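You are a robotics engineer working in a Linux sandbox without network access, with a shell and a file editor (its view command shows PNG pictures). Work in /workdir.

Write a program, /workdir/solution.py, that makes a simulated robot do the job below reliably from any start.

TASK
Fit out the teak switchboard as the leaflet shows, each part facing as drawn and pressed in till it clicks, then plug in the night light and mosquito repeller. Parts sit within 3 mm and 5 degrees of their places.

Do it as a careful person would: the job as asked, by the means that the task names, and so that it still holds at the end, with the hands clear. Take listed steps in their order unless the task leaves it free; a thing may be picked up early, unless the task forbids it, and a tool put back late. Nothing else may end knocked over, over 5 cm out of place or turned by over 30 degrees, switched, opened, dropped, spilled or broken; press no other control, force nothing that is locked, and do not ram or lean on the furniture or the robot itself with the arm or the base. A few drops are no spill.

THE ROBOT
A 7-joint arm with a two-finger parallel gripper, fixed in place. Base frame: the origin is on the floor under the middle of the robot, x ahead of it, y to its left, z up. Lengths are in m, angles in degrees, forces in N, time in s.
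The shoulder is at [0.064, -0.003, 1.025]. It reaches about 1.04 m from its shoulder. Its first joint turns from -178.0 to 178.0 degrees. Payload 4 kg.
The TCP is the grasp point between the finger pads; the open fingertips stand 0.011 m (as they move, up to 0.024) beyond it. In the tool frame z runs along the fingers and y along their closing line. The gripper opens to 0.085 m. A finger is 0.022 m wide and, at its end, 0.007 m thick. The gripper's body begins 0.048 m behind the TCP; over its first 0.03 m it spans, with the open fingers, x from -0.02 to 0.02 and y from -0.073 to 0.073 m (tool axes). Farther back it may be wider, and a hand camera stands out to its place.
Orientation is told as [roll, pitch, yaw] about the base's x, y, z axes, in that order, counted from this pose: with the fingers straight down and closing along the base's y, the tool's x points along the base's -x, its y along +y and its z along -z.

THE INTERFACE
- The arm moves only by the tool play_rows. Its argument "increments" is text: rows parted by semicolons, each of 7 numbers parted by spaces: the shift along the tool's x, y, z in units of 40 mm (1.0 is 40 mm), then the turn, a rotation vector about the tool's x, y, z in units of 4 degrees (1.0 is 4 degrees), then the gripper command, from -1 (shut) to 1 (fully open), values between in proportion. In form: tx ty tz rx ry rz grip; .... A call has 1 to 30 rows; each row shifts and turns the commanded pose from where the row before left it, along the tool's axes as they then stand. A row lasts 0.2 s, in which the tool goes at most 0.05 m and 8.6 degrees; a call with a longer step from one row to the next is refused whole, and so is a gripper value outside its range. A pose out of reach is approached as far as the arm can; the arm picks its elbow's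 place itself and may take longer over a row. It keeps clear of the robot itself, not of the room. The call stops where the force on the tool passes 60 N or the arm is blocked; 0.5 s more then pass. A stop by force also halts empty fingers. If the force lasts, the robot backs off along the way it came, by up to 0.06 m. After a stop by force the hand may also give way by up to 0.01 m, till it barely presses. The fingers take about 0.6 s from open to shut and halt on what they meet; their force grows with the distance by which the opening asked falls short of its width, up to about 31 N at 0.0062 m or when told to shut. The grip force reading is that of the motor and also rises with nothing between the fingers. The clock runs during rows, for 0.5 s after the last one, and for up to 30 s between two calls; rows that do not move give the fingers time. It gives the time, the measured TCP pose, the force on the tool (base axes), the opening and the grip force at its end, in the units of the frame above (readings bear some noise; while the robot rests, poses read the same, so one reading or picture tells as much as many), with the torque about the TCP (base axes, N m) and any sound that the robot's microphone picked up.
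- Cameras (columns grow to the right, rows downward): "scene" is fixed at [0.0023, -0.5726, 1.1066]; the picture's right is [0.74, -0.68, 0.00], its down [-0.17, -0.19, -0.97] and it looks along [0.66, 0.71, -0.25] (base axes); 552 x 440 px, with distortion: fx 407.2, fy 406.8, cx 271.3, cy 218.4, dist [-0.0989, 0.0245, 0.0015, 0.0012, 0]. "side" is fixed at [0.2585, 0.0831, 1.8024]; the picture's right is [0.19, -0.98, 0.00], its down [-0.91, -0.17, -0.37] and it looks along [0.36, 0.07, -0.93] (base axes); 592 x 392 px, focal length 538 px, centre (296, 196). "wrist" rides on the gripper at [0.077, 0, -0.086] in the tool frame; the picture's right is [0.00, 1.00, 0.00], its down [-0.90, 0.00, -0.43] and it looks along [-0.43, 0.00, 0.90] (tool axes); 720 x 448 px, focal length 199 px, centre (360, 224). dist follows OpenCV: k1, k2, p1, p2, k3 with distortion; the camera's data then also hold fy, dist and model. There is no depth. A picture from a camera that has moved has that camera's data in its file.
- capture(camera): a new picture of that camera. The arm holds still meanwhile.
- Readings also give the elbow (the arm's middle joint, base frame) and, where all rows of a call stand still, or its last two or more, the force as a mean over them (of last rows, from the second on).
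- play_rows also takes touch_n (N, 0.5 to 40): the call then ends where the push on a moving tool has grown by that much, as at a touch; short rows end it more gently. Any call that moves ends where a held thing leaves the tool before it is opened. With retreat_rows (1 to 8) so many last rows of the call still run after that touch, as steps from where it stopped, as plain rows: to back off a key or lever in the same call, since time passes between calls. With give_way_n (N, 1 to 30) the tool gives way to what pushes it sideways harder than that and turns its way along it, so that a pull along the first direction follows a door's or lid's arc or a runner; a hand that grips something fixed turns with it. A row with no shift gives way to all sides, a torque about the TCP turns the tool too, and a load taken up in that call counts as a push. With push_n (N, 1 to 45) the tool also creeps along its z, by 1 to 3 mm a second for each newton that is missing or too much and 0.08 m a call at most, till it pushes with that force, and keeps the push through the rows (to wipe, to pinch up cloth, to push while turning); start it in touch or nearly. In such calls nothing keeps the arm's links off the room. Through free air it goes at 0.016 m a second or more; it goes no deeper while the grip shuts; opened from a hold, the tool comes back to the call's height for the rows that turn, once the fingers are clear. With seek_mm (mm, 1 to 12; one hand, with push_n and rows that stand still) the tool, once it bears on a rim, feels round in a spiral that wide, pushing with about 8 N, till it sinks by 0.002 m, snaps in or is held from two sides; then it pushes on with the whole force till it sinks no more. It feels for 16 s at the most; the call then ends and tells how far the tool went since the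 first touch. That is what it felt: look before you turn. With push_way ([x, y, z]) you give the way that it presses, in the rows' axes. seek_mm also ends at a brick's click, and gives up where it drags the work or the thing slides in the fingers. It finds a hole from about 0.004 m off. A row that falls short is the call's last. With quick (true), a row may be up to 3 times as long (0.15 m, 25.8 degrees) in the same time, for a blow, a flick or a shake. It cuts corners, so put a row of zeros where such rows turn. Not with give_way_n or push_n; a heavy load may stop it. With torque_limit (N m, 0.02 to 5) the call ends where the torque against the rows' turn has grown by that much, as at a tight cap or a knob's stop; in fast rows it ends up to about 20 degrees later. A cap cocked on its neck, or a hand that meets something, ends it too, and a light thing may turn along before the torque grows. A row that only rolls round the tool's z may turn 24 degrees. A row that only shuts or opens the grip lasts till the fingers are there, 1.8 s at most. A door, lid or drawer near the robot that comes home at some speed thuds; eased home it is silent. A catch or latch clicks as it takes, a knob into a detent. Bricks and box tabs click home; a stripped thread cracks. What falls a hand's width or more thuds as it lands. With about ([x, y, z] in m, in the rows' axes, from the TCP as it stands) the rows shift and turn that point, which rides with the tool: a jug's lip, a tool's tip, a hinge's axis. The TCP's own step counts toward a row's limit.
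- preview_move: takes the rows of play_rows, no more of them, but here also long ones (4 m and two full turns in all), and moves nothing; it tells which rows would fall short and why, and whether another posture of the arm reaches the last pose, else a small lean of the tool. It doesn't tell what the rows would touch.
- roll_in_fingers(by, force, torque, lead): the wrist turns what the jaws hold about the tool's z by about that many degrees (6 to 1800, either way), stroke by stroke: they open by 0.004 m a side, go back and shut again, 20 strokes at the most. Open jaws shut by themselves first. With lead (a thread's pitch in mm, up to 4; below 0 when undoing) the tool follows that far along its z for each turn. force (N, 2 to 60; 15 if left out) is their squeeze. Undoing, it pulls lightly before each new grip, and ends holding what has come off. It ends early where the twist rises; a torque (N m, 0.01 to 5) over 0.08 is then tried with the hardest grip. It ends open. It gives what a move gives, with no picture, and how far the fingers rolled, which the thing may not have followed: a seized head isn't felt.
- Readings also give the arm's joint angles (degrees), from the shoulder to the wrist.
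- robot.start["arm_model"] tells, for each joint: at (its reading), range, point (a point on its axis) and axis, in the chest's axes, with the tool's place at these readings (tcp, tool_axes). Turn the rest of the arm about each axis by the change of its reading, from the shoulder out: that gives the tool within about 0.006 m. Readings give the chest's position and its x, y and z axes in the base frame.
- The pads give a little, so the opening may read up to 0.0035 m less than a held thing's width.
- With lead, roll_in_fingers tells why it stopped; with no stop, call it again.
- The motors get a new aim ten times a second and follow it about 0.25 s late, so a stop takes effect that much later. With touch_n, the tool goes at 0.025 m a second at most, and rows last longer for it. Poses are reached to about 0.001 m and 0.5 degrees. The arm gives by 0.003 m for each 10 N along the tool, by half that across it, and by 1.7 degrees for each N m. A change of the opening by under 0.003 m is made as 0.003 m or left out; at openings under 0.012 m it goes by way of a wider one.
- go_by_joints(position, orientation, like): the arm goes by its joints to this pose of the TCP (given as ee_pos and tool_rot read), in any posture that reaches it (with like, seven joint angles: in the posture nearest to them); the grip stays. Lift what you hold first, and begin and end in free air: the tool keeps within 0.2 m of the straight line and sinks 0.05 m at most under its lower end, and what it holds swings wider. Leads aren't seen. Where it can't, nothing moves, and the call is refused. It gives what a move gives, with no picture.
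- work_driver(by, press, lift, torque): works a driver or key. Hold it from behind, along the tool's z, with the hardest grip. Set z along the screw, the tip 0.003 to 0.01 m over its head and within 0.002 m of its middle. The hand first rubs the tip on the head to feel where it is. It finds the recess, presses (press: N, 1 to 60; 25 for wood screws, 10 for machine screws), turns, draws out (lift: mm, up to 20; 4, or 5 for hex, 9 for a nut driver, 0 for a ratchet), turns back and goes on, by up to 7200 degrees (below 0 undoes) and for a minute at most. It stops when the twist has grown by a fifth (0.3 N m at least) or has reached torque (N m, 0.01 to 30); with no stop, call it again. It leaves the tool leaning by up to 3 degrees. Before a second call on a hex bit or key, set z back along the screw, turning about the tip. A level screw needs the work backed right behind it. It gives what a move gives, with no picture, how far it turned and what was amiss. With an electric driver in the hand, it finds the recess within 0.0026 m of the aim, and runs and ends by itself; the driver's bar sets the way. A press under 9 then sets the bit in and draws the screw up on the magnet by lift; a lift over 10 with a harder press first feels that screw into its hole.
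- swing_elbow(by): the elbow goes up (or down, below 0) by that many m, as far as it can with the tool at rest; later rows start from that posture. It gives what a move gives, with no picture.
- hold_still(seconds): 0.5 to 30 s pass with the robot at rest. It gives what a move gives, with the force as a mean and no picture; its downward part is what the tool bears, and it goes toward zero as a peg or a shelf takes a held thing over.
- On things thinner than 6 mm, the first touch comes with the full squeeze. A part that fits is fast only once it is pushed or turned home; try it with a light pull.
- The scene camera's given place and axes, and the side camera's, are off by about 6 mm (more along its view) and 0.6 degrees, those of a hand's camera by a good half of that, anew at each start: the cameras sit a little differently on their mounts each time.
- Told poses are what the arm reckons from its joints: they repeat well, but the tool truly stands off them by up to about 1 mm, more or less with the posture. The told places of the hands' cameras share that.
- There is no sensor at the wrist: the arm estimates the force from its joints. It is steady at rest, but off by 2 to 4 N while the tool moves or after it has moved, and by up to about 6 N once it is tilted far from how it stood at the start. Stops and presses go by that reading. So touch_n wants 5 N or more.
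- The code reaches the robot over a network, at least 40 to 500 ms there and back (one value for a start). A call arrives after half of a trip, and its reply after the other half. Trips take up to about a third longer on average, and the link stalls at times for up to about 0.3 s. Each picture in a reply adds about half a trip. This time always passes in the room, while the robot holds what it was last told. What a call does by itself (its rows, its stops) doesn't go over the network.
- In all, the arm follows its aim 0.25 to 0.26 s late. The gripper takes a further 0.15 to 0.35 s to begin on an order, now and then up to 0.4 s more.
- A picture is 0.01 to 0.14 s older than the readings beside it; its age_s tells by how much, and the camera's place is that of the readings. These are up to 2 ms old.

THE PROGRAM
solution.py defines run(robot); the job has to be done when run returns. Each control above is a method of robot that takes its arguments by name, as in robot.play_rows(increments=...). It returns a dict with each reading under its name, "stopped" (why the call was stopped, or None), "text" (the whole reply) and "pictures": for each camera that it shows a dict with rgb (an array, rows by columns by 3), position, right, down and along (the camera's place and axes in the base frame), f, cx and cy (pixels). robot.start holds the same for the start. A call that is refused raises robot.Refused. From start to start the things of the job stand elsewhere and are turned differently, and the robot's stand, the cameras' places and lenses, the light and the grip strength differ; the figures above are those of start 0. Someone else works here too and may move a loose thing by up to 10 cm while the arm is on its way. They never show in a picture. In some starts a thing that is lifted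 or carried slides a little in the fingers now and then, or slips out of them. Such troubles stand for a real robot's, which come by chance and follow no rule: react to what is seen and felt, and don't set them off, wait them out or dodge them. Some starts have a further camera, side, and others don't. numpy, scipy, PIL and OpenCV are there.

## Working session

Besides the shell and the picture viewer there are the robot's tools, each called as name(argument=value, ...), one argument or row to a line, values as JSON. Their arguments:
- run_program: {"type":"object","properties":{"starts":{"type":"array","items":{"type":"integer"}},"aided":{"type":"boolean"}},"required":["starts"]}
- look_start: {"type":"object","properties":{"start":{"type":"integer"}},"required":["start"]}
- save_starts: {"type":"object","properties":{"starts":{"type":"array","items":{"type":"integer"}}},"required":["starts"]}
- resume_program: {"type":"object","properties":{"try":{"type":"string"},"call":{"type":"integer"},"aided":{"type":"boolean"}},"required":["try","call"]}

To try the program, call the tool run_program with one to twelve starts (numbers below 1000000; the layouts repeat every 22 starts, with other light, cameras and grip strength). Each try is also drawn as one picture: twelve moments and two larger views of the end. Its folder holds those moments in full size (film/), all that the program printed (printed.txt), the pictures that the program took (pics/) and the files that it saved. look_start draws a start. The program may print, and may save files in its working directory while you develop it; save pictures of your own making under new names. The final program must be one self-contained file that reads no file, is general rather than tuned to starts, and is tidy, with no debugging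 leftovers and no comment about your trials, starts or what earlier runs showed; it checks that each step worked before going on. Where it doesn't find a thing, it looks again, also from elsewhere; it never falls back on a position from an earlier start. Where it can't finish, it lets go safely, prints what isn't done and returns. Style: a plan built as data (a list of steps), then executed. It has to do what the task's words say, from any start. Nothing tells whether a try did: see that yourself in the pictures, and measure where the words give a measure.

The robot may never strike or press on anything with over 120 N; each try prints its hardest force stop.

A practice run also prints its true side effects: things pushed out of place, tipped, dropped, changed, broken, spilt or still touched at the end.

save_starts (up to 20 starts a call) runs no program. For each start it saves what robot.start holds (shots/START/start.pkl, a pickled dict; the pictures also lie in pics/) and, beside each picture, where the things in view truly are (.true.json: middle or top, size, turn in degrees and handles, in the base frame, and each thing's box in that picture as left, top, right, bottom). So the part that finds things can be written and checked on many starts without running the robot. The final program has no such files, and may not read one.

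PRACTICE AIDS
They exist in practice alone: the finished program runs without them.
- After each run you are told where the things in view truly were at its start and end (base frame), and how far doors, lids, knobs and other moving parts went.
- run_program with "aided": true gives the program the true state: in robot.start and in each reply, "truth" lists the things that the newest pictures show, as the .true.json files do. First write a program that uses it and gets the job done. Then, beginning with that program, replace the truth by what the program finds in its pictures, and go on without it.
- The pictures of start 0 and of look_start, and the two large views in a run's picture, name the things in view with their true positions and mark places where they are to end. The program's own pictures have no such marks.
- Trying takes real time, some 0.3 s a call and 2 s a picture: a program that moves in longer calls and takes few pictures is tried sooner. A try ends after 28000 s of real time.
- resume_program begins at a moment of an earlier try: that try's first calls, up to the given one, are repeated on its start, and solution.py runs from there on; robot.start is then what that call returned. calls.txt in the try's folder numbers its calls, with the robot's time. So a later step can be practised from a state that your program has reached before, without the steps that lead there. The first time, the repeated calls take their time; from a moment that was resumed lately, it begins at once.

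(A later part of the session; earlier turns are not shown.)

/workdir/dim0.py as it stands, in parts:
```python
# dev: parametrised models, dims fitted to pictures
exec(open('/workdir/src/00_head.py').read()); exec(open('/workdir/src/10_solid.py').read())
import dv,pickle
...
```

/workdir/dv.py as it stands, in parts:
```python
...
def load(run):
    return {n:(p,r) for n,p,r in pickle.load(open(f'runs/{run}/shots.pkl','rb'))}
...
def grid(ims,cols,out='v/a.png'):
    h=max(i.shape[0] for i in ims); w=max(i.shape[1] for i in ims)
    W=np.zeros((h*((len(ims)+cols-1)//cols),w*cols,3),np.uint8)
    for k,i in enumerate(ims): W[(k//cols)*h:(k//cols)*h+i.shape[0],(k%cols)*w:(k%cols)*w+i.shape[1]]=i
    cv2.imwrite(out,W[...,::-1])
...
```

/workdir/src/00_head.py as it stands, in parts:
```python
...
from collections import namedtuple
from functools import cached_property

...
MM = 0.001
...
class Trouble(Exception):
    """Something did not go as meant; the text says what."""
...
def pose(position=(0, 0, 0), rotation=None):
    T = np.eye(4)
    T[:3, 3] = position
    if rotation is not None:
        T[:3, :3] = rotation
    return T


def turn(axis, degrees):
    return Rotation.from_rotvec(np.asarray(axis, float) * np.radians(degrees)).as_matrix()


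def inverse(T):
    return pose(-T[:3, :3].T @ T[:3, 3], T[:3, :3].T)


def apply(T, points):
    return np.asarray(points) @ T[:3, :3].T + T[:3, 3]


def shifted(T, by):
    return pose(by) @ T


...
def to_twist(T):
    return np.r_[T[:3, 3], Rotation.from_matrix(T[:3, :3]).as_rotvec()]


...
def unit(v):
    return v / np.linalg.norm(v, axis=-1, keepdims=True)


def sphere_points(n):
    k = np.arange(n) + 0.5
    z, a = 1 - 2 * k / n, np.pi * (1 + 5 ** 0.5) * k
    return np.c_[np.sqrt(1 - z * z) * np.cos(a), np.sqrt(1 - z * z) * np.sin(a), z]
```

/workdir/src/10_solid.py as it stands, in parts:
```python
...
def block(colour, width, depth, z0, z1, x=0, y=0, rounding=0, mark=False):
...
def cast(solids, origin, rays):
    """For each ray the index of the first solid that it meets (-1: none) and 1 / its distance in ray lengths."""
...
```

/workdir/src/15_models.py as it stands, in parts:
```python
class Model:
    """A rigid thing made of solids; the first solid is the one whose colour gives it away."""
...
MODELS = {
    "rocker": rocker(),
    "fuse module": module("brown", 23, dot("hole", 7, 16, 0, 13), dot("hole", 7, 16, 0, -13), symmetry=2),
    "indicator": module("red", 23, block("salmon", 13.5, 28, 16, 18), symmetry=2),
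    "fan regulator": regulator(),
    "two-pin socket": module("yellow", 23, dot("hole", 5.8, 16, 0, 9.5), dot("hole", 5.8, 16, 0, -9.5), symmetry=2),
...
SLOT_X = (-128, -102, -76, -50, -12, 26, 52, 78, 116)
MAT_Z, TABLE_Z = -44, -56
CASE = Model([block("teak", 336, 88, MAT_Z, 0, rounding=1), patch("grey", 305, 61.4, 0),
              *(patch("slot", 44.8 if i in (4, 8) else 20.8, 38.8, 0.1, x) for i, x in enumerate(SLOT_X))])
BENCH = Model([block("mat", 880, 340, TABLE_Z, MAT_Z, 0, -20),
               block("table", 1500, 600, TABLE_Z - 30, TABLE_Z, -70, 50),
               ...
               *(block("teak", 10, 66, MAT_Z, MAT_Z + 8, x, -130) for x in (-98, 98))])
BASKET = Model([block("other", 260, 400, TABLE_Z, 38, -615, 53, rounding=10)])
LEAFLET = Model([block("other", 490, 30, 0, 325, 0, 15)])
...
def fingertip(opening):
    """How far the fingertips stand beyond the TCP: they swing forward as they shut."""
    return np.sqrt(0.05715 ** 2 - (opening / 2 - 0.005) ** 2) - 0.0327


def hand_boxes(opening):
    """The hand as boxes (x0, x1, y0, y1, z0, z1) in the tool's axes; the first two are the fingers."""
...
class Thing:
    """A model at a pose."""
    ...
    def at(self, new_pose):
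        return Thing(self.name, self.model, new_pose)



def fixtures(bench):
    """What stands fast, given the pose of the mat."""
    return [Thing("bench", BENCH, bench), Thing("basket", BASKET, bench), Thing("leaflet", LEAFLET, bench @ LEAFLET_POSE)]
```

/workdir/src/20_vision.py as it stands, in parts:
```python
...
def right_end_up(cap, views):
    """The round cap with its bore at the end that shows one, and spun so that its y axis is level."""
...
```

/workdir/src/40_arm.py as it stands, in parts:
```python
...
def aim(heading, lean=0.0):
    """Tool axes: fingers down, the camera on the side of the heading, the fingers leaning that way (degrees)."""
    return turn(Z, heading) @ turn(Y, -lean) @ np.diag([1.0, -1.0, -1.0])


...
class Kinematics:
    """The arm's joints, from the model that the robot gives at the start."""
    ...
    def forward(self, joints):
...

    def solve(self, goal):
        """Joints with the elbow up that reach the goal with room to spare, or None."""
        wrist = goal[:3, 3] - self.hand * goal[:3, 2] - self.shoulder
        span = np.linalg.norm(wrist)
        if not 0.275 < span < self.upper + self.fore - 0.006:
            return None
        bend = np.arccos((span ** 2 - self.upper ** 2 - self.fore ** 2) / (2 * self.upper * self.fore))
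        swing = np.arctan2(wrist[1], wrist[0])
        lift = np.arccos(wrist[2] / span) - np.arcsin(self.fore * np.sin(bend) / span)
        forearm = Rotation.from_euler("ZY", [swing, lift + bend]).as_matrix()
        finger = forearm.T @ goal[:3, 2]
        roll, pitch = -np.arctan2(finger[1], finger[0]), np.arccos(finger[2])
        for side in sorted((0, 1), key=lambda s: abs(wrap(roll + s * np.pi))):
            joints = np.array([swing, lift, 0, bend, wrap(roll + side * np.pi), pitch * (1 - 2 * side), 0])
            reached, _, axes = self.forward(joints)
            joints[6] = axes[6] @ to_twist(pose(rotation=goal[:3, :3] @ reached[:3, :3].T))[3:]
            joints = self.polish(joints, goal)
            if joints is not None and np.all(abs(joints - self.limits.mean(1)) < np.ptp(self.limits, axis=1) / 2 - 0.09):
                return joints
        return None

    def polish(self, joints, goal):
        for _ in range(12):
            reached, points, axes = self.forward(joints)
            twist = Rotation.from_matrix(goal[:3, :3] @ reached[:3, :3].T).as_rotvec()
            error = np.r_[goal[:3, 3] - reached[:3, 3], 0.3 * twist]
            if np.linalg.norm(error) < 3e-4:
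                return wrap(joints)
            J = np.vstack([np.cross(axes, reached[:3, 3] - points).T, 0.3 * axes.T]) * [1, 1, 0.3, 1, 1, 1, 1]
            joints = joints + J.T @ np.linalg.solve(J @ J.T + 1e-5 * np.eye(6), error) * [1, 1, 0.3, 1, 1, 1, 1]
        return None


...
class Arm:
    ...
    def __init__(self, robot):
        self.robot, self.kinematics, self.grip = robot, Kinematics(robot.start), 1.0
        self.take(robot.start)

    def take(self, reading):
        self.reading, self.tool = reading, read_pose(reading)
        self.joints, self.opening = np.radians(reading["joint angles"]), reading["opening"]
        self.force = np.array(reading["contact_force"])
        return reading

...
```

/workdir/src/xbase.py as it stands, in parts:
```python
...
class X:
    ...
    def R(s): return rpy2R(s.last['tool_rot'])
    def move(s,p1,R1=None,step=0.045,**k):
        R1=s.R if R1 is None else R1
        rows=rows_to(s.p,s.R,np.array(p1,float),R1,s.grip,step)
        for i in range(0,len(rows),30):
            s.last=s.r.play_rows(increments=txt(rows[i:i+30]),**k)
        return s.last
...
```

```bash
cd /workdir; rm -f src/xarm.py src/xbase.py; python3 - <<'E'
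import re
s=open('src/40_arm.py').read()
a=s.index('    def solve(self, goal):'); b=s.index('    def polish(self')
s=s[:a]+'''    def postures(self, goals):
        """For many tool poses, nearly the joints that reach them with the elbow up; the last joint is left at 0."""
        wrist = goals[:, :3, 3] - self.hand * goals[:, :3, 2] - self.shoulder
        span = np.linalg.norm(wrist, axis=1)
        bend = np.arccos(np.clip((span ** 2 - self.upper ** 2 - self.fore ** 2) / (2 * self.upper * self.fore), -1, 1))
        swing = np.arctan2(wrist[:, 1], wrist[:, 0])
        lift = np.arccos(wrist[:, 2] / span) - np.arcsin(self.fore * np.sin(bend) / span)
        x, y, z = Rotation.from_euler("ZY", np.c_[swing, lift + bend]).apply(goals[:, :3, 2], inverse=True).T
        return np.c_[swing, lift, 0 * z, bend, -np.arctan2(y, x), np.arccos(z.clip(-1, 1)), 0 * z]

    def strain(self, goals):
        """A cost for poses near the joints' ends or with a straight wrist; infinite for those out of reach."""
        bend, pitch = np.degrees(self.postures(goals)[:, [3, 5]]).T
        cost = 2 * (ramp(bend, 35, 15) + ramp(bend, 125, 138) + ramp(pitch, 100, 110)) + 5 * ramp(pitch, 30, 8)
        return np.where((bend > 15) & (bend < 138) & (pitch < 110), cost, np.inf)

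    def raised(self, goal, height):
        """The pose lifted to a height, and drawn in if the arm does not reach that far up there."""
        up, inward = shifted(goal, Z * max(0, height - goal[2, 3])), unit((self.shoulder - goal[:3, 3]) * [1, 1, 0])
        tries = np.array([shifted(up, inward * by) for by in np.arange(0, 0.1, 0.01)])
        return tries[np.isfinite(self.strain(tries)).argmax()]

    def solve(self, goal, near):
        """The joints for a pose that are nearest to the given ones and well within their ranges, or None."""
        straight, found = self.postures(goal[None])[0], []
        for joints in (straight, straight * [1, 1, 1, 1, 1, -1, 1] + [0, 0, 0, 0, np.pi, 0, 0]):
            reached, _, axes = self.forward(joints)
            joints[6] = axes[6] @ to_twist(pose(rotation=goal[:3, :3] @ reached[:3, :3].T))[3:]
            joints = self.polish(joints, goal)
            if joints is not None:
                spare = np.degrees(np.ptp(self.limits, axis=1) / 2 - abs(joints - self.limits.mean(1)))
                if spare.min() > 3:
                    way = abs(joints - near) @ [1, 1, 1, 1, 1, 1, 0.3] + abs(joints[4])
                    found.append((way + 20 * ramp(spare[[4, 6]].min(), 15, 3), joints))
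        return min(found, key=lambda pair: pair[0])[1] if found else None

'''+s[b:]
s=s.replace('''        self.robot, self.kinematics, self.grip = robot, Kinematics(robot.start), 1.0
''','''        self.robot, self.kinematics, self.grip, self.clicked = robot, Kinematics(robot.start), 1.0, False
''').replace('''        self.force = np.array(reading["contact_force"])
''','''        self.clicked |= any(word in str(reading.get("heard")) for word in ("snap", "click"))
''')
open('src/40_arm.py','w').write(s)
s=open('src/00_head.py').read()
s=s.replace('''def sphere_points''','''def ramp(value, start, end):
    """0 at the start and before it, 1 at the end and beyond."""
    return np.clip((value - start) / (end - start), 0, 1)


def sphere_points''')
open('src/00_head.py','w').write(s)
E
git init -q 2>/dev/null; mv src/40_arm.py src/30_arm.py
cat > src/40_plan.py <<'E'


# ---------------------------------------------------------------- room to move

def hand_room(narrow, wide):
    """Boxes (middle, half size) round the hand between two openings; all but the fingers get room to spare."""
    both = np.reshape([hand_boxes(narrow), hand_boxes(wide)], (2, -1, 3, 2)) * MM
    low, high = both[..., 0].min(0), both[..., 1].max(0)
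    half = (high - low) / 2
    half[2:] += 4 * MM
    return np.stack([(low + high) / 2, half], axis=1)


class Obstacles:
    """Things as boxes."""

    def __init__(self, things):
        solids = [(thing.pose, solid) for thing in things for solid in thing.model.solids if not solid.mark]
        self.middles = np.reshape([apply(at, solid.middle) for at, solid in solids], (-1, 3))
        self.axes = np.reshape([at[:3, :3] for at, _ in solids], (-1, 3, 3))
        self.halves = np.reshape([solid.half for _, solid in solids], (-1, 3))
        self.extents = np.einsum("mij,mj->mi", abs(self.axes), self.halves)

    def gaps(self, tools, rooms, way=np.zeros(3), far=0.012):
        """For each tool pose the least gap, up to far, that boxes riding with it leave while it goes a way."""
        rooms = np.broadcast_to(rooms, (len(tools), *rooms.shape[-3:]))
        way, gaps = np.broadcast_to(way, (len(tools), 3)) / 2, np.full(len(tools), far)
        middles = np.einsum("nij,nkj->nki", tools[:, :3, :3], rooms[:, :, 0]) + (tools[:, :3, 3] + way)[:, None]
        extents = np.einsum("nij,nkj->nki", abs(tools[:, :3, :3]), rooms[:, :, 1]) + abs(way)[:, None] + far
        for middle, axes, half, extent in zip(self.middles, self.axes, self.halves, self.extents):
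            n, k = np.nonzero(np.all(abs(middles - middle) < extents + extent, axis=2))
            if len(n):
                edges = tools[n, :3, :3].transpose(0, 2, 1) @ axes
                across = np.cross(np.eye(3)[:, None], edges[:, None]).reshape(-1, 9, 3)
                normals = unit(np.concatenate([np.eye(3) + 0 * edges, edges, across + 1e-7 * Z], axis=1))
                between_middles = abs(normals @ ((middles[n, k] - middle) @ axes)[..., None])
                own = abs(normals @ edges.transpose(0, 2, 1)) @ rooms[n, k, 1, :, None]
                swept = abs(normals @ (way[n] @ axes)[..., None])
                np.minimum.at(gaps, n, ((between_middles - own - swept)[..., 0] - abs(normals) @ half).max(1))
        return gaps


# ---------------------------------------------------------------- ways to hold and to turn a part

class Grasps:
    """Ways to hold a part: the tool's poses in the part's frame, the widths held, the openings to come with."""

    def __init__(self, poses, widths, openings, costs):
        self.poses, self.widths, self.openings, self.costs = map(np.array, (poses, widths, openings, costs))
        rooms = {pair: hand_room(*pair) for pair in set(zip(widths, openings))}
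        self.rooms = np.array([rooms[pair] for pair in zip(widths, openings)])


PAD = np.array(list(itertools.product(range(-10, 11, 2), [0], range(-37, 0, 2)))) * MM
FINGER_PLAY = 9 * MM


@cache
def grasps_of(name):
    """Grasps that pinch a solid of the part between flat faces, with enough of the pads on it and the palm clear."""
    model, found = MODELS[name], []
    if name == "cover frame":
        width = 2 * model.high[1]
        return Grasps(*zip(*[(pose([side * 45 * MM, 0, fingertip(width) + height * MM], aim(90 - 90 * side)), width,
                              width + FINGER_PLAY, 0.2 * height) for side in (1, -1) for height in (2.5, 4.5)]))
    solids = [solid for solid in model.solids if not solid.mark]
    offsets = np.array(list(itertools.product((-5, 0, 5), [0], (-2, 1, 3, 5, 8, 11)))) * MM
    for axis, solid, angle, side in itertools.product((1, 0), solids, range(0, 360, 10), (0, 180)):
        if solid.half.min() < 3.9 * MM or solid.rounding > 10 * MM:
            continue
        rotation, flat = turn(np.eye(3)[axis], angle) @ aim(90 - 90 * axis + side), [1 - axis, 2]
        width, tips = 2 * solid.half[axis], solid.middle + offsets @ rotation.T
        pads = (tips[:, None] + PAD @ rotation.T)[..., flat]
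        on = np.all(abs(pads - solid.middle[flat]) < solid.half[flat], axis=2)
        share = on.sum(1) * (2 * MM) ** 2 / min(4 * solid.half[flat].prod(), 360 * MM ** 2)
        good = (share > 0.5) & (((model.points @ rotation).min(0)[2] - tips @ rotation[:, 2]) > -0.06)
        for wider in (s for s in solids if s.half[axis] > solid.half[axis] + 0.2 * MM):
            good &= ~np.all(abs(pads - wider.middle[flat]) < wider.half[flat] + 2 * MM, axis=2).any(1)
        for k in np.flatnonzero(good):
            lever = np.linalg.norm(pads[k, on[k]].mean(0) - solid.middle[flat])
            found.append((pose(tips[k] - fingertip(width) * rotation[:, 2], rotation), width,
                          2 * model.high[axis] + FINGER_PLAY, 3 * ramp(share[k], 1, 0.5) + lever / (8 * MM)))
    return Grasps(*zip(*found))


def rests_of(model):
    """The poses in which a part can be laid down on the plane z = 0, about the origin."""
    rotations = [turn(Y, 90), turn(Y, -90)] + [turn(X, 90), turn(X, -90)] * bool(model.high[0] > 15 * MM)
    if not any(solid.colour == "brass" for solid in model.solids):
        rotations.append(np.eye(3))
    return [pose(-R @ model.middle * [1, 1, 0] - Z * (model.points @ R.T)[:, 2].min(), R) for R in rotations]


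def way_out(tools):
    """The direction nearest to straight up in which the fingers slide off a thing between them."""
    closing = tools[..., :3, 1]
    return unit(Z - closing * closing[..., 2:])


Move = namedtuple("Move", "cost grasp place final")


class Planner:
    """Chooses how to take a part and where to put it: in its seat, or on the mat to be taken in another way."""

    HANDLING = 8

    def __init__(self, kinematics, name, bench, firm, loose):
        self.kinematics, self.name, self.bench, self.things = kinematics, name, bench, firm + loose
        self.firm, self.loose, self.grasps = Obstacles(firm), Obstacles(loose), grasps_of(name)

    def costs(self, grasps, at, steepest=62):
        """What it costs to have the hand on the part at a pose, for each grasp."""
        tools, costs = at @ grasps.poses, np.full(len(grasps.poses), np.inf)
        tilt = np.degrees(np.arccos(-tools[:, 2, 2].clip(-1, 1)))
        chosen = np.flatnonzero((tilt < steepest) & (abs(tools[:, 2, 1]) < 0.6))
        if len(chosen):
            tools, way = tools[chosen], 0.05 * way_out(tools[chosen])
            above = tools.copy()
            above[:, :3, 3] += way
            firm, loose = (things.gaps(tools, grasps.rooms[chosen], way) / MM for things in (self.firm, self.loose))
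            costs[chosen] = (grasps.costs[chosen] + 5 * (tilt[chosen] / steepest) ** 3
                             + np.maximum(self.kinematics.strain(tools), self.kinematics.strain(above))
                             + np.where(firm > 0, 2 * ramp(firm, 4, 1.2) + 16 * ramp(firm, 1.2, 0), np.inf)
                             + np.where(loose > -6, 3 * ramp(loose, 8, 1) + 60 * ramp(loose, 1, -6), np.inf))
        return costs

    def seatings(self, grasps, seat, slack):
        """For each grasp the cost of seating the part and the pose at which to let go of it, up to slack too high."""
        choices = list(itertools.product(MODELS[self.name].same, np.arange(0, slack + 0.1, 2)))
        places = np.array([seat @ pose(Z * height * MM) @ same for same, height in choices])
        costs = np.array([self.costs(grasps, place, 47) + 0.25 * height for place, (_, height) in zip(places, choices)])
        return costs.min(0), places[costs.argmin(0)]

    def stages(self, near):
        """Poses in which the part could lie at a few free spots of the mat."""
        x, y = np.meshgrid(np.arange(-400, 401, 20), np.arange(-140, 101, 20))
        points = apply(self.bench, np.c_[x.ravel(), y.ravel(), np.full(x.size, MAT_Z)] * MM)
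        tools = np.array([pose(point + 0.04 * Z, aim(0)) for point in points])
        standing = Obstacles([Thing("stands", STANDS, self.bench), *(t for t in self.things if t.name != "bench")])
        free = standing.gaps(np.array([pose(point) for point in points]), np.array([[0.03 * Z, 0.03 * Z]]), far=0.09)
        merit = np.where(free > MODELS[self.name].radius + 4 * MM, free, -np.inf)
        merit -= 0.03 * np.linalg.norm(points - near, axis=1) + 0.01 * self.kinematics.strain(tools)
        found = []
        while len(found) < 3 and merit.max() > -np.inf:
            found.append(points[merit.argmax()])
            merit[np.linalg.norm(points - found[-1], axis=1) < 0.08] = -np.inf
        return [pose(point, turn(Z, heading)) @ rest for point in found for heading in range(0, 360, 30)
                for rest in rests_of(MODELS[self.name])]

    def choose(self, grasps, taking, seat, slack, near, direct=True):
        """The first move of the cheapest way to seat the part, given the cost of taking it with each grasp."""
        seating, places = self.seatings(grasps, seat, slack)
        best = (taking + seating).argmin()
        moves = [Move(taking[best] + seating[best], best, places[best], True)] * direct
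        if self.name != "cover frame" and not (direct and moves[0].cost < taking.min() + self.HANDLING + 4):
            stages = self.stages(near)
            handling = np.reshape([self.costs(self.grasps, stage) for stage in stages], (len(stages), -1))
            to_go = (handling + self.seatings(self.grasps, seat, slack)[0]).min(1, initial=1e3)
            for _ in range(2):
                onward = (handling + to_go[:, None]).min(0, initial=1e3) + self.HANDLING
                to_go = np.minimum(to_go, (handling + onward).min(1, initial=1e3))
            for stage, laying, rest in zip(stages, handling, to_go):
                total = taking + (laying if grasps is self.grasps else self.costs(grasps, stage, 70))
                moves.append(Move(total.min() + self.HANDLING + rest, total.argmin(), stage, False))
        moves = [move for move in moves if move.cost < np.inf]
        if not moves:
            raise Trouble(f"there is no room to handle the {self.name}")
        return min(moves, key=lambda move: move.cost)
E
python3 - <<'E'
s=open('/workdir/src/00_head.py').read()
s=s.replace('import cached_property','import cache, cached_property'); open('/workdir/src/00_head.py','w').write(s)
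s=open('/workdir/src/15_models.py').read()
a=s.index('BENCH = Model'); b=s.index('BASKET =')
s=s[:a]+'''STANDS = Model([*(block("pine", 56, 56, MAT_Z, MAT_Z + 16, x, 42) for x in (-260, 245, 335)),
                *(block("teak", 10, 66, MAT_Z, MAT_Z + 8, x, -130) for x in (-98, 98))])
BENCH = Model([block("mat", 880, 340, TABLE_Z, MAT_Z, 0, -20), block("table", 1500, 600, TABLE_Z - 30, TABLE_Z, -70, 50),
               *STANDS.solids])
'''+s[b:]
s=s.replace('\n\n\n\ndef fixtures','\n\n\ndef fixtures')
open('/workdir/src/15_models.py','w').write(s)
E
cat > t20.py <<'E'
from lib import *
G=pickle.load(open('gt.pkl','rb'))
ORDER=[('rocker',3,0,10),('rocker',4,0,10),('rocker',6,0,10),('rocker',8,0,10),('fuse module',1,0,10),('indicator',2,0,10),('fan regulator',5,0,10),('two-pin socket',7,0,10),('three-pin socket',9,0,10),('cover frame',0,0,0),('regulator cap',5,16,4),('fuse carrier',1,16,6),('night light',7,16,6),('mosquito repeller',9,16,6)]
for n in MODELS: t=time.time(); print(n,len(grasps_of(n).poses),round(time.time()-t,2),end='; ')
for run in sys.argv[1:]:
    st=int(run.split('start')[1])%22; kin=Kinematics(pickle.load(open(f'shots/{st}/start.pkl','rb')))
    B=pickle.load(open(f'runs/{run}/cal.pkl','rb'))[0]
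    loose=[Thing(n,MODELS[n],P) for n,P,g,t in G[run]]+[Thing('cover frame',MODELS['cover frame'],B@pose([0,-0.13,-0.036]))]
    firm=[Thing('case',CASE,B),*fixtures(B)]; print('\n',run)
    for name,slot,level,slack in ORDER:
        th=[t for t in loose if t.name==name][0]; loose.remove(th); seat=B@pose(np.array([SLOT_X[slot-1] if slot else 0,0,level])*MM); out=''; t0=time.time()
        if name=='regulator cap': th=right_end_up(th,[])
        for k in range(4):
            p=Planner(kin,name,B,firm,loose); g=p.grasps; tk=p.costs(g,th.pose)
            try: m=p.choose(g,tk,seat,slack,th.middle)
            except Trouble as e: out+=' FAIL'; break
            tl=lambda T: round(np.degrees(np.arccos(-(T@g.poses[m.grasp])[2,2].clip(-1,1))))
            out+=f' [{m.cost:.1f} take {tk[m.grasp]:.1f} part tilt {np.degrees(np.arccos(th.pose[2,2].clip(-1,1))):.0f} w{g.widths[m.grasp]*1e3:.0f} {tl(th.pose)}>{tl(m.place)}'+(f' rel {(inverse(seat)@m.place)[2,3]*1e3:.0f}]' if m.final else ']')
            th=th.at(m.place)
            if m.final: break
        print(f'{name[:12]:12} {time.time()-t0:4.1f}s',out); firm.append(th.at(seat))
E
export OMP_NUM_THREADS=1 OPENBLAS_NUM_THREADS=1; python3 t20.py 009_start22 009_start27
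```

```text
rocker 2606 0.1; fuse module 2606 0.1; indicator 2606 0.1; fan regulator 2872 0.11; two-pin socket 2606 0.1; three-pin socket 2872 0.11; cover frame 4 0.0; regulator cap 2220 0.07; fuse carrier 1900 0.08; night light 1352 0.05; mosquito repeller 2624 0.1; 
 009_start22
rocker        0.1s  [1.4 take 0.1 part tilt 0 w45 0>0 rel 4]
rocker        2.3s  FAIL
rocker        0.1s  [13.3 take 5.2 part tilt 90 w45 50>40 rel 10]
rocker        2.5s  [26.0 take 3.3 part tilt 91 w45 1>0] [13.0 take 7.1 part tilt 90 w45 60>30 rel 8]
fuse module   2.4s  FAIL
indicator     5.2s  [30.6 take 2.8 part tilt 85 w38 5>10] [17.5 take 7.7 part tilt 90 w45 50>40 rel 10]
fan regulato  0.2s  [2.1 take 0.3 part tilt 1 w45 9>10 rel 6]
two-pin sock  2.5s  [15.4 take 6.3 part tilt 85 w45 45>40 rel 10]
three-pin so  3.7s  [20.6 take 6.5 part tilt 78 w47 18>60] [1.3 take 0.1 part tilt 0 w45 0>0 rel 4]
cover frame   0.0s  [1.8 take 0.9 part tilt 0 w59 0>0 rel 0]
regulator ca  0.9s  [2.3 take 1.2 part tilt 0 w26 0>0 rel 0]
fuse carrier  3.4s  [32.1 take 3.9 part tilt 103 w42 37>50] [15.1 take 7.5 part tilt 90 w42 60>30 rel 6]
night light   0.1s  [2.7 take 2.1 part tilt 0 w40 0>0 rel 2]
mosquito rep  2.6s  [17.7 take 1.4 part tilt 89 w42 31>30] [7.3 take 3.4 part tilt 90 w42 50>40 rel 0]

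 009_start27
rocker        2.5s  [24.7 take 2.0 part tilt 87 w45 3>0] [13.0 take 7.1 part tilt 90 w45 60>30 rel 8]
rocker        2.5s  [24.8 take 1.9 part tilt 91 w45 9>10] [13.0 take 7.1 part tilt 90 w45 60>30 rel 8]
rocker        2.6s  [31.6 take 6.1 part tilt 172 w38 50>40] [13.0 take 7.1 part tilt 90 w45 60>30 rel 8]
rocker        2.7s  FAIL
fuse module   3.5s  [19.4 take 3.9 part tilt 84 w45 24>60] [1.3 take 0.1 part tilt 0 w45 0>0 rel 4]
indicator     3.7s  [21.6 take 5.8 part tilt 83 w45 23>60] [1.6 take 0.1 part tilt 0 w45 0>0 rel 4]
fan regulato  0.2s  [1.3 take 0.1 part tilt 1 w45 1>0 rel 4]
two-pin sock  3.0s  [21.0 take 6.4 part tilt 94 w45 46>50] [1.6 take 0.1 part tilt 0 w45 0>0 rel 4]
three-pin so  0.2s  [1.3 take 0.1 part tilt 2 w45 2>0 rel 4]
cover frame   0.0s  [1.8 take 0.9 part tilt 0 w59 0>0 rel 0]
regulator ca  0.9s  [4.9 take 2.9 part tilt 2 w26 10>10 rel 0]
fuse carrier  1.4s  FAIL
night light   0.1s  [4.3 take 2.9 part tilt 1 w40 10>10 rel 2]
mosquito rep  0.1s  [9.0 take 5.6 part tilt 89 w42 59>30 rel 0]
```

```bash
cd /workdir; sed -i 's/(-2, 1, 3, 5, 8, 11)/(-2, 1, 3.2, 5.2, 8, 11)/; s/3 \* ramp(share\[k\], 1, 0.5)/3 * ramp(share[k], 0.8, 0.5)/' src/40_plan.py
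sed -i "s/out+=' FAIL'; break/out+=f' FAIL take {tk.min():.1f} stages {len(p.stages(th.middle))} at {(apply(inverse(B),th.middle)*1e3).round()}'; break/" t20.py; export OMP_NUM_THREADS=1 OPENBLAS_NUM_THREADS=1; python3 t20.py 009_start22 009_start27 | grep -E "FAIL|start"
```

```text
 009_start22
rocker        3.7s  FAIL take inf stages 108 at [-332.  -88.  -32.]
fuse module   3.1s  FAIL take inf stages 108 at [-258.  -19.  -33.]
 009_start27
rocker        2.3s  FAIL take inf stages 108 at [335. -13. -32.]
fuse carrier  2.3s  FAIL take inf stages 72 at [-347.   31.  -31.]
```

```bash
cd /workdir; cat > t21.py <<'E'
from lib import *
G=pickle.load(open('gt.pkl','rb')); ims=[]
for run in sys.argv[1:]:
    B=pickle.load(open(f'runs/{run}/cal.pkl','rb'))[0]; im=np.full((420,1000,3),255,'u1')
    th=[Thing('case',CASE,B),Thing('b',BENCH,B)]+[Thing(n,MODELS[n],P) for n,P,g,t in G[run]]+[Thing('cover frame',MODELS['cover frame'],B@pose([0,-0.13,-0.036]))]
    for t in th:
        for s in t.model.solids:
            if s.mark: continue
            p=apply(inverse(B)@t.pose,s.points)[:,:2]*[1000,-1000]+[480,170]
            cv2.polylines(im,[cv2.convexHull(p.astype('i'))],True,tuple(int(0.7*c) for c in SHADES[s.colour][1]),1)
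    ims.append(im)
dv.grid(ims,1)
E
python3 t21.py 009_start22 009_start27
```

```text
(no output)
```

View /workdir/v/a.png

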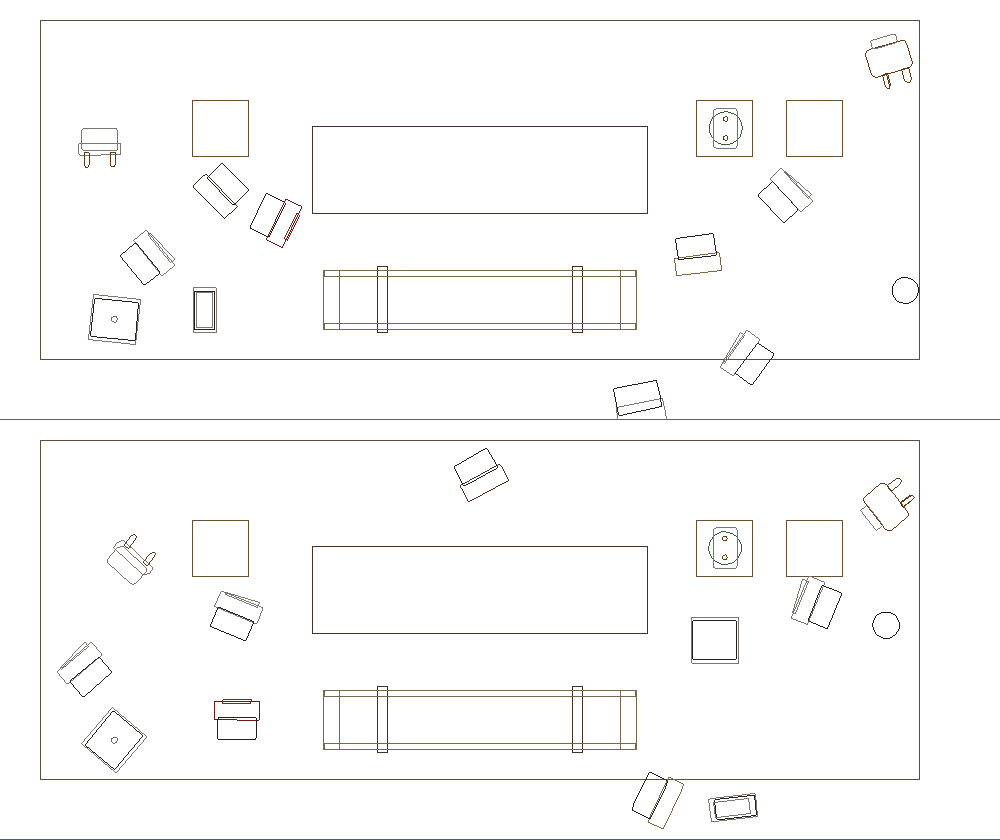

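```bash
cd /workdir; python3 - <<'E'
s=open('src/40_plan.py').read()
a=s.index('class Grasps:'); b=s.index('def rests_of')
s=s[:a]+'''class Grasps:
    """Ways to hold a part: the tool's poses in the part's frame, the widths held, the openings to come with."""

    def __init__(self, rows):
        self.rows = rows
        self.poses, self.widths, self.openings, self.costs = map(np.array, zip(*rows))
        pairs = list(zip(self.widths.round(4), self.openings.round(4)))
        rooms = {pair: hand_room(*pair) for pair in set(pairs)}
        self.rooms = np.array([rooms[pair] for pair in pairs])


FINGER_PLAY = 9 * MM
PLANE = np.array(list(itertools.product(range(-31, 32, 2), [0], range(-41, 24, 2)))) * MM


def pinches(model, anchor, rotation, offsets):
    """For fingertips at some offsets from an anchor point: the tool's pose, the width held, the opening to come
    with, the area pinched flat, how far the two contacts lie out of line, and their distance from the anchor."""
    solids, reliefs = [solid for solid in model.solids if not solid.mark], []
    for eye in (10 * Y, -10 * Y):
        nearness = cast(solids, anchor + rotation @ eye, (PLANE - eye) @ rotation.T)[1]
        reliefs.append(10 - 10 / np.maximum(nearness, 0.5))
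    points = (model.points - anchor) @ rotation
    for tip in offsets:
        beyond = np.maximum(abs(PLANE[:, 0] - tip[0]) - 11 * MM, PLANE[:, 2] - tip[2])
        inner, standing, outer = (np.array([r[beyond < by * MM].max() for r in reliefs]) for by in (-2.9, 0.1, 2.1))
        if inner.min() > 0 and np.all(outer - inner < 2.5 * MM) and tip[2] - points[:, 2].min() < 0.06:
            left, right = ((beyond < 0.1 * MM) & (r > top - 0.7 * MM) for r, top in zip(reliefs, standing))
            width, middle = standing.sum(), (standing[0] - standing[1]) / 2
            skew = np.linalg.norm(PLANE[left, None] - PLANE[right], axis=2).min()
            yield (pose(anchor + rotation @ (tip + middle * Y - fingertip(width) * Z), rotation), width,
                   2 * abs(points[:, 1] - middle).max() + FINGER_PLAY, np.sum(left & right) * (2 * MM) ** 2, skew,
                   np.linalg.norm(PLANE[left].mean(0) + PLANE[right].mean(0)) / 2)


@cache
def grasps_of(name, rough=False):
    """Grasps square on a part's sides; or rough ones, askew or end to end, that will do to move it."""
    model, rows = MODELS[name], []
    if name == "cover frame":
        width = 2 * model.high[1]
        return Grasps([(pose([side * 45 * MM, 0, fingertip(width) + height * MM], aim(90 - 90 * side)), width,
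                        width + FINGER_PLAY, 0.2 * height) for side in (1, -1) for height in (2.5, 4.5)])
    anchors = [s.middle for s in model.solids if s.half.min() > 3.9 * MM and s.rounding < 10 * MM]
    offsets = np.array(list(itertools.product((-6, 0, 6), [0], (-4, -1, 1.2, 3.2, 5.2, 8, 11)))) * MM
    square = [(Y, aim(0)), (X, aim(90))]
    ways = [(axis, R @ turn(X, by)) for axis, R in square for by in (-24, -12, 12, 24)] + [(Z, turn(X, 90))]
    for (axis, R), anchor, angle in itertools.product(ways if rough else square, anchors, range(0, 360, 15 if rough else 10)):
        rows += pinches(model, anchor, turn(axis, angle) @ R, offsets)
    most, flipped, found = min(max(row[3] for row in rows), 300 * MM ** 2), pose(rotation=turn(Z, 180)), []
    for tool, width, opening, area, skew, lever in rows:
        if opening < 0.08 and (skew < 0.3 * width if rough else area > 0.5 * most):
            cost = 3 * ramp(area / (most + 1e-9), 0.9, 0.4) + lever / (8 * MM) + 12 * skew / width
            found += [(tool, width, opening, cost), (tool @ flipped, width, opening, cost)]
    return Grasps(found)


'''+s[b:]
a=s.index('    def choose(')
s=s[:a]+'''    def choose(self, grasps, taking, seat, slack, near, direct=True):
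        """The first move of the cheapest way to seat the part, given the cost of taking it with each grasp."""
        usable = np.flatnonzero(taking < taking.min() + 25)
        if not len(usable):
            return NO_MOVE
        grasps, taking, moves = Grasps([grasps.rows[k] for k in usable]), taking[usable], [NO_MOVE]
        if direct:
            seating, places = self.seatings(grasps, seat, slack)
            best = (taking + seating).argmin()
            moves.append(Move(taking[best] + seating[best], grasps.rows[best], places[best], True))
        if self.name != "cover frame" and moves[-1].cost > taking.min() + self.HANDLING + 4:
            stages = self.stages(near)
            handling = np.reshape([self.costs(self.grasps, stage) for stage in stages], (-1, len(self.grasps.rows)))
            to_go = (handling + self.seatings(self.grasps, seat, slack)[0]).min(1, initial=1e3)
            for _ in range(2):
                onward = (handling + to_go[:, None]).min(0, initial=1e3) + self.HANDLING
                to_go = np.minimum(to_go, (handling + onward).min(1, initial=1e3))
            for stage, rest in zip(stages, to_go):
                total = taking + self.costs(grasps, stage, 62 if len(taking) > 1 else 72)
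                moves.append(Move(total.min() + self.HANDLING + rest, grasps.rows[total.argmin()], stage, False))
        return min(moves, key=lambda move: move.cost)

    def fetch(self, part, seat, slack, failed, direct=True):
        """The best move from where a part lies; tool poses that have failed are shunned."""
        best = NO_MOVE
        for rough in (False, True):
            grasps = grasps_of(self.name, rough)
            taking = self.costs(grasps, part.pose) + 6 * rough
            for tool in failed:
                others = inverse(tool) @ part.pose @ grasps.poses
                taking += 8 * ((np.linalg.norm(others[:, :3, 3], axis=1) < 0.02) & (others[:, 2, 2] > 0.95))
            best = min(best, self.choose(grasps, taking, seat, slack, part.middle, direct and not rough),
                       key=lambda move: move.cost)
            if best.cost < np.inf and taking.min() < 8 or self.name == "cover frame":
                break
        return best
'''
s=s.replace('''Move = namedtuple("Move", "cost grasp place final")
''','''Move = namedtuple("Move", "cost grasp place final")
NO_MOVE = Move(np.inf, None, None, False)
''')
open('src/40_plan.py','w').write(s)
E
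cat > t20.py <<'E'
from lib import *
G=pickle.load(open('gt.pkl','rb'))
ORDER=[('rocker',3,0,10),('rocker',4,0,10),('rocker',6,0,10),('rocker',8,0,10),('fuse module',1,0,10),('indicator',2,0,10),('fan regulator',5,0,10),('two-pin socket',7,0,10),('three-pin socket',9,0,10),('cover frame',0,0,0),('regulator cap',5,16,4),('fuse carrier',1,16,6),('night light',7,16,6),('mosquito repeller',9,16,6)]
if len(sys.argv)<2:
  for n in MODELS:
    for r in (False,True): t=time.time(); g=grasps_of(n,r); print(n,len(g.poses),round(time.time()-t,2),np.unique((g.widths*1e3).round()).astype(int),g.costs.min().round(1))
for run in sys.argv[1:]:
    st=int(run.split('start')[1])%22; kin=Kinematics(pickle.load(open(f'shots/{st}/start.pkl','rb')))
    B=pickle.load(open(f'runs/{run}/cal.pkl','rb'))[0]
    loose=[Thing(n,MODELS[n],P) for n,P,g,t in G[run]]+[Thing('cover frame',MODELS['cover frame'],B@pose([0,-0.13,-0.036]))]
    firm=[Thing('case',CASE,B),*fixtures(B)]; print('\n',run)
    for name,slot,level,slack in ORDER:
        th=[t for t in loose if t.name==name][0]; loose.remove(th); seat=B@pose(np.array([SLOT_X[slot-1] if slot else 0,0,level])*MM); out=''; t0=time.time()
        if name=='regulator cap': th=right_end_up(th,[])
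        for k in range(5):
            p=Planner(kin,name,B,firm,loose); m=p.fetch(th,seat,slack,[])
            if m.grasp is None: out+=f' FAIL at {(apply(inverse(B),th.middle)*1e3).round()}'; break
            tl=lambda T: round(np.degrees(np.arccos(-(T@m.grasp[0])[2,2].clip(-1,1))))
            out+=f' [{m.cost:.0f} t{np.degrees(np.arccos(th.pose[2,2].clip(-1,1))):.0f} w{m.grasp[1]*1e3:.0f} c{m.grasp[3]:.1f} y{abs(m.grasp[0][:3,1]).round(1)} {tl(th.pose)}>{tl(m.place)}'.replace('y[0. 1. 0.] ','')+(f' rel {(inverse(seat)@m.place)[2,3]*1e3:.0f}]' if m.final else ']')
            th=th.at(m.place)
            if m.final: break
        print(f'{name[:8]:8} {time.time()-t0:3.0f}s',out); firm.append(th.at(seat))
E
export OMP_NUM_THREADS=1 OPENBLAS_NUM_THREADS=1; python3 t20.py & python3 t20.py 009_start22 009_start27 > v/o.txt; wait; cat v/o.txt
```

```text
rocker 4436 1.28 [20 23 38 45] 0.0
rocker 7420 1.85 [21 22 23 24 25 26 27 28 29 38 39 40 41 42 44 45 46 47 48 49 50 51 52 53] 0.1
fuse module 4436 1.25 [20 23 38 45] 0.0
fuse module 7404 1.53 [21 22 23 24 25 26 27 28 29 36 39 40 41 42 44 45 46 47 48 49 50 51 52 53] 0.0
indicator 4436 0.84 [20 23 38 45] 0.0
indicator 7404 1.39 [21 22 23 24 25 26 27 28 29 38 39 40 41 42 44 45 46 47 48 49 50 51 52 53] 0.0
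fan regulator 4856 1.03 [38 44 45 47] 0.0
fan regulator 6248 1.1 [36 39 40 41 42 44 45 46 47 48 49 50 51 52 53 54 55 56 57 58 59 61] 1.5
two-pin socket 4436 0.97 [20 23 38 45] 0.0
two-pin socket 7404 1.33 [21 22 23 24 25 26 27 28 29 36 39 40 41 42 44 45 46 47 48 49 50 51 52 53] 0.0
three-pin socket 4856 0.98 [38 44 45 47] 0.0
three-pin socket 6824 2.7 [36 39 40 41 42 44 45 46 47 48 49 50 51 52 53 54 55 56 57 58 59 61] 0.5
cover frame 4 0.0 [59] 0.5
cover frame 4 0.0 [59] 0.5
regulator cap 2160 0.25 [26] 0.0
regulator cap 8368 0.61 [18 24 25 26 27 28 29 30 31] 0.0
fuse carrier 1772 0.47 [14 21 36 42] 0.4
fuse carrier 8804 1.07 [14 15 16 17 21 22 23 24 25 26 37 38 39 40 41 42 43 44 45 46] 0.5
night light 2090 0.57 [24 25 40] 0.0
night light 4656 0.81 [24 25 26 27 28 29 31 32 33 34 39 41 42 43 44 45 46 65 66] 0.3
mosquito repeller 4476 1.21 [40 42] 0.0
mosquito repeller 9076 1.03 [36 38 39 41 42 43 44 45 46 47 48 49 50 51 52 53 54] 0.8

 009_start22
rocker     2s  [1 t0 w45 c0.3 0>0 rel 0]
rocker     9s  [27 t89 w46 c3.8 y[0.1 1.  0.1] 45>46] [1 t0 w45 c0.3 0>0 rel 0]
rocker     0s  [10 t90 w45 c0.7 50>40 rel 10]
rocker     6s  [20 t91 w45 c0.3 9>10] [10 t90 w45 c0.8 60>30 rel 10]
fuse mod  11s  [26 t85 w36 c1.2 y[0. 0. 1.] 16>15] [10 t90 w45 c0.8 60>30 rel 10]
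indicato  17s  [24 t85 w38 c0.7 5>10] [14 t90 w45 c1.3 50>40 rel 10]
fan regu   2s  [1 t1 w45 c0.3 9>10 rel 2]
two-pin    2s  [12 t85 w45 c0.4 45>40 rel 10]
three-pi  10s  [20 t78 w47 c0.2 y[1. 0. 0.] 18>60] [1 t0 w45 c0.3 0>0 rel 0]
cover fr   0s  [2 t0 w59 c0.9 0>0 rel 0]
regulato   1s  [2 t0 w26 c0.9 y[1. 0. 0.] 0>0 rel 0]
fuse car   6s  [1025 t103 w43 c3.3 y[0.1 1.  0.1] 34>46] [1020 t90 w24 c0.5 y[0. 0. 1.] 30>30] [1016 t90 w24 c0.5 y[0. 0. 1.] 30>30] [1016 t90 w24 c0.5 y[0. 0. 1.] 30>30] [1016 t90 w24 c0.5 y[0. 0. 1.] 30>30]
night li   1s  [1 t0 w40 c0.1 0>0 rel 0]
mosquito   7s  [17 t89 w42 c0.3 31>30] [7 t90 w42 c0.5 60>30 rel 0]

 009_start27
rocker     7s  [19 t87 w45 c0.3 13>10] [10 t90 w45 c0.8 60>30 rel 10]
rocker     5s  [19 t91 w45 c0.3 9>10] [10 t90 w45 c0.8 60>30 rel 10]
rocker    11s  [30 t172 w38 c2.1 41>50] [13 t90 w45 c0.7 50>40 rel 10]
rocker     5s  [26 t86 w39 c0.6 y[0. 0. 1.] 4>0] [10 t90 w45 c0.8 60>30 rel 10]
fuse mod   7s  [16 t84 w45 c0.3 24>60] [1 t0 w45 c0.3 0>0 rel 0]
indicato   7s  [18 t83 w45 c0.3 23>60] [1 t0 w45 c0.3 0>0 rel 0]
fan regu   0s  [1 t1 w45 c0.3 1>0 rel 0]
two-pin    7s  [16 t94 w45 c0.7 46>50] [1 t0 w45 c0.3 0>0 rel 0]
three-pi   0s  [1 t2 w45 c0.3 2>0 rel 0]
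cover fr   0s  [2 t0 w59 c0.9 0>0 rel 0]
regulato   0s  [4 t2 w26 c1.9 10>10 rel 0]
fuse car   5s  [1020 t103 w24 c1.6 y[0. 0. 1.] 25>30] [1016 t90 w24 c0.5 y[0. 0. 1.] 30>30] [1016 t90 w24 c0.5 y[0. 0. 1.] 30>30] [1016 t90 w24 c0.5 y[0. 0. 1.] 30>30] [1016 t90 w24 c0.5 y[0. 0. 1.] 30>30]
night li   0s  [2 t1 w40 c0.3 10>10 rel 0]
mosquito   0s  [8 t89 w42 c0.9 59>30 rel 0]
```

```bash
cd /workdir; python3 - <<'E'
s=open('src/40_plan.py').read()
s=s.replace('''    most, flipped, found = min(max(row[3] for row in rows), 300 * MM ** 2), pose(rotation=turn(Z, 180)), []
''','''    flipped, found = pose(rotation=turn(Z, 180)), []
''').replace('area > 0.5 * most','area > 70 * MM ** 2').replace('3 * ramp(area / (most + 1e-9), 0.9, 0.4)','4 * ramp(area / MM ** 2, 280, 40)')
open('src/40_plan.py','w').write(s)
E
export OMP_NUM_THREADS=1 OPENBLAS_NUM_THREADS=1; python3 t20.py 009_start22 009_start23 009_start24 009_start25 > v/o2.txt & python3 t20.py 009_start27 009_start28 009_start29 009_start30 > v/o.txt; wait; cat v/o2.txt v/o.txt | grep -v -E "t[0-9] .*rel|cover"
```

```text
 009_start22
rocker     0s  [10 t90 w45 c0.8 50>40 rel 10]
rocker     7s  [21 t91 w45 c0.3 9>10] [10 t90 w45 c0.9 60>30 rel 10]
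fuse mod  10s  [27 t85 w36 c1.2 y[0. 0. 1.] 16>15] [10 t90 w45 c0.9 60>30 rel 10]
indicato  16s  [24 t85 w38 c0.8 5>10] [14 t90 w45 c1.3 60>30 rel 10]
two-pin    2s  [12 t85 w45 c0.5 45>40 rel 10]
fuse car   4s  [32 t103 w42 c3.2 37>50] [13 t90 w36 c3.6 60>30 rel 0]
mosquito   8s  [17 t89 w42 c0.3 31>30] [7 t90 w42 c0.5 60>30 rel 0]

 009_start23
rocker     9s  [19 t92 w45 c0.3 8>10] [10 t90 w45 c0.9 60>30 rel 10]
rocker     8s  [22 t91 w45 c0.4 3>0] [10 t90 w45 c0.9 60>30 rel 10]
rocker     0s  [11 t80 w45 c1.9 45>40 rel 8]
fuse mod   9s  [20 t86 w38 c0.8 6>10] [10 t90 w45 c0.9 60>30 rel 10]
two-pin   16s  [30 t85 w45 c3.7 5>10] [14 t90 w45 c1.3 60>30 rel 10]
fuse car   3s  [29 t103 w42 c3.2 27>40] [13 t90 w36 c3.6 60>30 rel 0]
night li   0s  [7 t83 w40 c0.4 53>30 rel 2]
mosquito   5s  [17 t84 w42 c0.5 6>0] [7 t90 w42 c0.5 60>30 rel 0]

 009_start24
rocker     7s  [19 t88 w45 c0.3 12>10] [10 t90 w45 c0.9 60>30 rel 10]
indicato  15s  [24 t84 w45 c0.8 4>10] [14 t90 w45 c1.3 60>30 rel 10]
two-pin   13s  [23 t84 w45 c0.4 6>0] [14 t90 w45 c1.3 60>30 rel 10]
three-pi   0s  [4 t16 w45 c0.5 24>30 rel 4]
fuse car   2s  [29 t105 w42 c2.8 15>30] [13 t90 w36 c3.6 60>30 rel 0]
night li   3s  [17 t82 w40 c0.3 3>10] [7 t90 w40 c0.2 60>30 rel 4]
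mosquito   5s  [16 t87 w42 c0.3 7>10] [7 t90 w42 c0.5 60>30 rel 0]

 009_start25
rocker     0s  [12 t89 w45 c1.9 49>40 rel 8]
rocker     9s  [20 t91 w45 c0.4 1>0] [11 t90 w45 c0.8 50>40 rel 10]
rocker     0s  [7 t74 w45 c0.5 35>40 rel 6]
rocker     7s  [13 t89 w45 c0.8 49>40 rel 10]
fuse mod   0s  [7 t81 w45 c0.5 51>30 rel 4]
fuse car   9s  [39 t102 w42 c5.2 y[0.2 1.  0.1] 22>32] [13 t90 w36 c3.6 60>30 rel 0]
night li   7s  [33 t82 w66 c5.7 y[0. 0. 1.] 8>0] [7 t90 w40 c0.2 60>30 rel 4]
mosquito   6s  [16 t86 w42 c0.4 4>0] [7 t90 w42 c0.5 60>30 rel 0]

 009_start27
rocker     8s  [19 t87 w45 c0.3 13>10] [10 t90 w45 c0.9 60>30 rel 10]
rocker     7s  [19 t91 w45 c0.3 9>10] [10 t90 w45 c0.9 60>30 rel 10]
rocker     6s  [30 t172 w38 c2.0 60>30] [10 t90 w45 c0.9 60>30 rel 10]
fuse car   7s  [36 t103 w24 c3.5 y[0. 0. 1.] 25>30] [13 t90 w36 c3.6 60>30 rel 0]
mosquito   3s  [8 t89 w42 c0.9 59>30 rel 0]

 009_start28
rocker    10s  [19 t90 w45 c0.3 10>10] [10 t90 w45 c0.9 60>30 rel 10]
rocker     0s  [10 t89 w45 c0.9 59>30 rel 10]
rocker     8s  [19 t91 w45 c0.3 9>10] [10 t90 w45 c0.9 60>30 rel 10]
fuse mod   7s  [14 t87 w45 c0.8 47>40 rel 10]
indicato  13s  [23 t86 w45 c0.4 4>0] [14 t90 w45 c1.3 60>30 rel 10]
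two-pin   14s  [29 t103 w38 c2.1 14>20] [14 t90 w45 c1.3 60>30 rel 10]
fuse car   3s  [27 t103 w42 c2.9 7>20] [13 t90 w36 c3.6 60>30 rel 0]
night li   3s  [24 t82 w40 c3.6 18>10] [7 t90 w40 c0.2 60>30 rel 4]
mosquito   0s  [8 t88 w42 c0.7 48>40 rel 0]

 009_start29
rocker     0s  [10 t89 w45 c0.9 59>30 rel 10]
rocker     0s  [11 t89 w45 c0.8 49>40 rel 10]
rocker     9s  [22 t91 w38 c0.8 11>10] [10 t90 w45 c0.9 60>30 rel 10]
fuse mod   0s  [9 t86 w45 c0.5 46>40 rel 6]
indicato  22s  [33 t85 w38 c1.9 y[0. 0. 1.] 29>30] [14 t90 w45 c1.3 60>30 rel 10]
two-pin    0s  [8 t64 w45 c0.2 34>30 rel 10]
regulato   7s  [26 t90 w26 c2.0 0>0] [14 t90 w26 c3.5 50>40 rel 4]
fuse car   5s  [38 t87 w43 c4.3 y[0.2 1.  0.1] 27>32] [13 t90 w36 c3.6 60>30 rel 0]
mosquito   7s  [16 t80 w42 c0.3 30>20] [7 t90 w42 c0.5 60>30 rel 0]

 009_start30
rocker    13s  [19 t90 w45 c0.3 10>10] [10 t90 w45 c0.9 60>30 rel 10]
rocker     9s  [19 t90 w45 c0.3 10>10] [10 t90 w45 c0.9 60>30 rel 10]
rocker    15s  [21 t90 w45 c0.3 10>10] [13 t90 w45 c0.9 60>30 rel 10]
fuse mod   8s  [20 t85 w45 c0.8 5>10] [10 t90 w45 c0.9 60>30 rel 10]
regulato  11s  [15 t23 w26 c4.0 y[1. 0. 0.] 21>30 rel 0]
fuse car   3s  [30 t99 w42 c4.0 20>0] [13 t90 w36 c3.6 60>30 rel 0]
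night li   5s  [16 t82 w40 c0.2 4>10] [7 t90 w40 c0.2 60>30 rel 4]
mosquito  38s  [1027 t86 w47 c5.5 y[0.4 0.9 0.1] 23>28] [1009 t90 w42 c0.3 10>10] [1009 t90 w42 c0.3 10>10] [1009 t90 w42 c0.3 10>10] [1009 t90 w42 c0.3 10>10]
```

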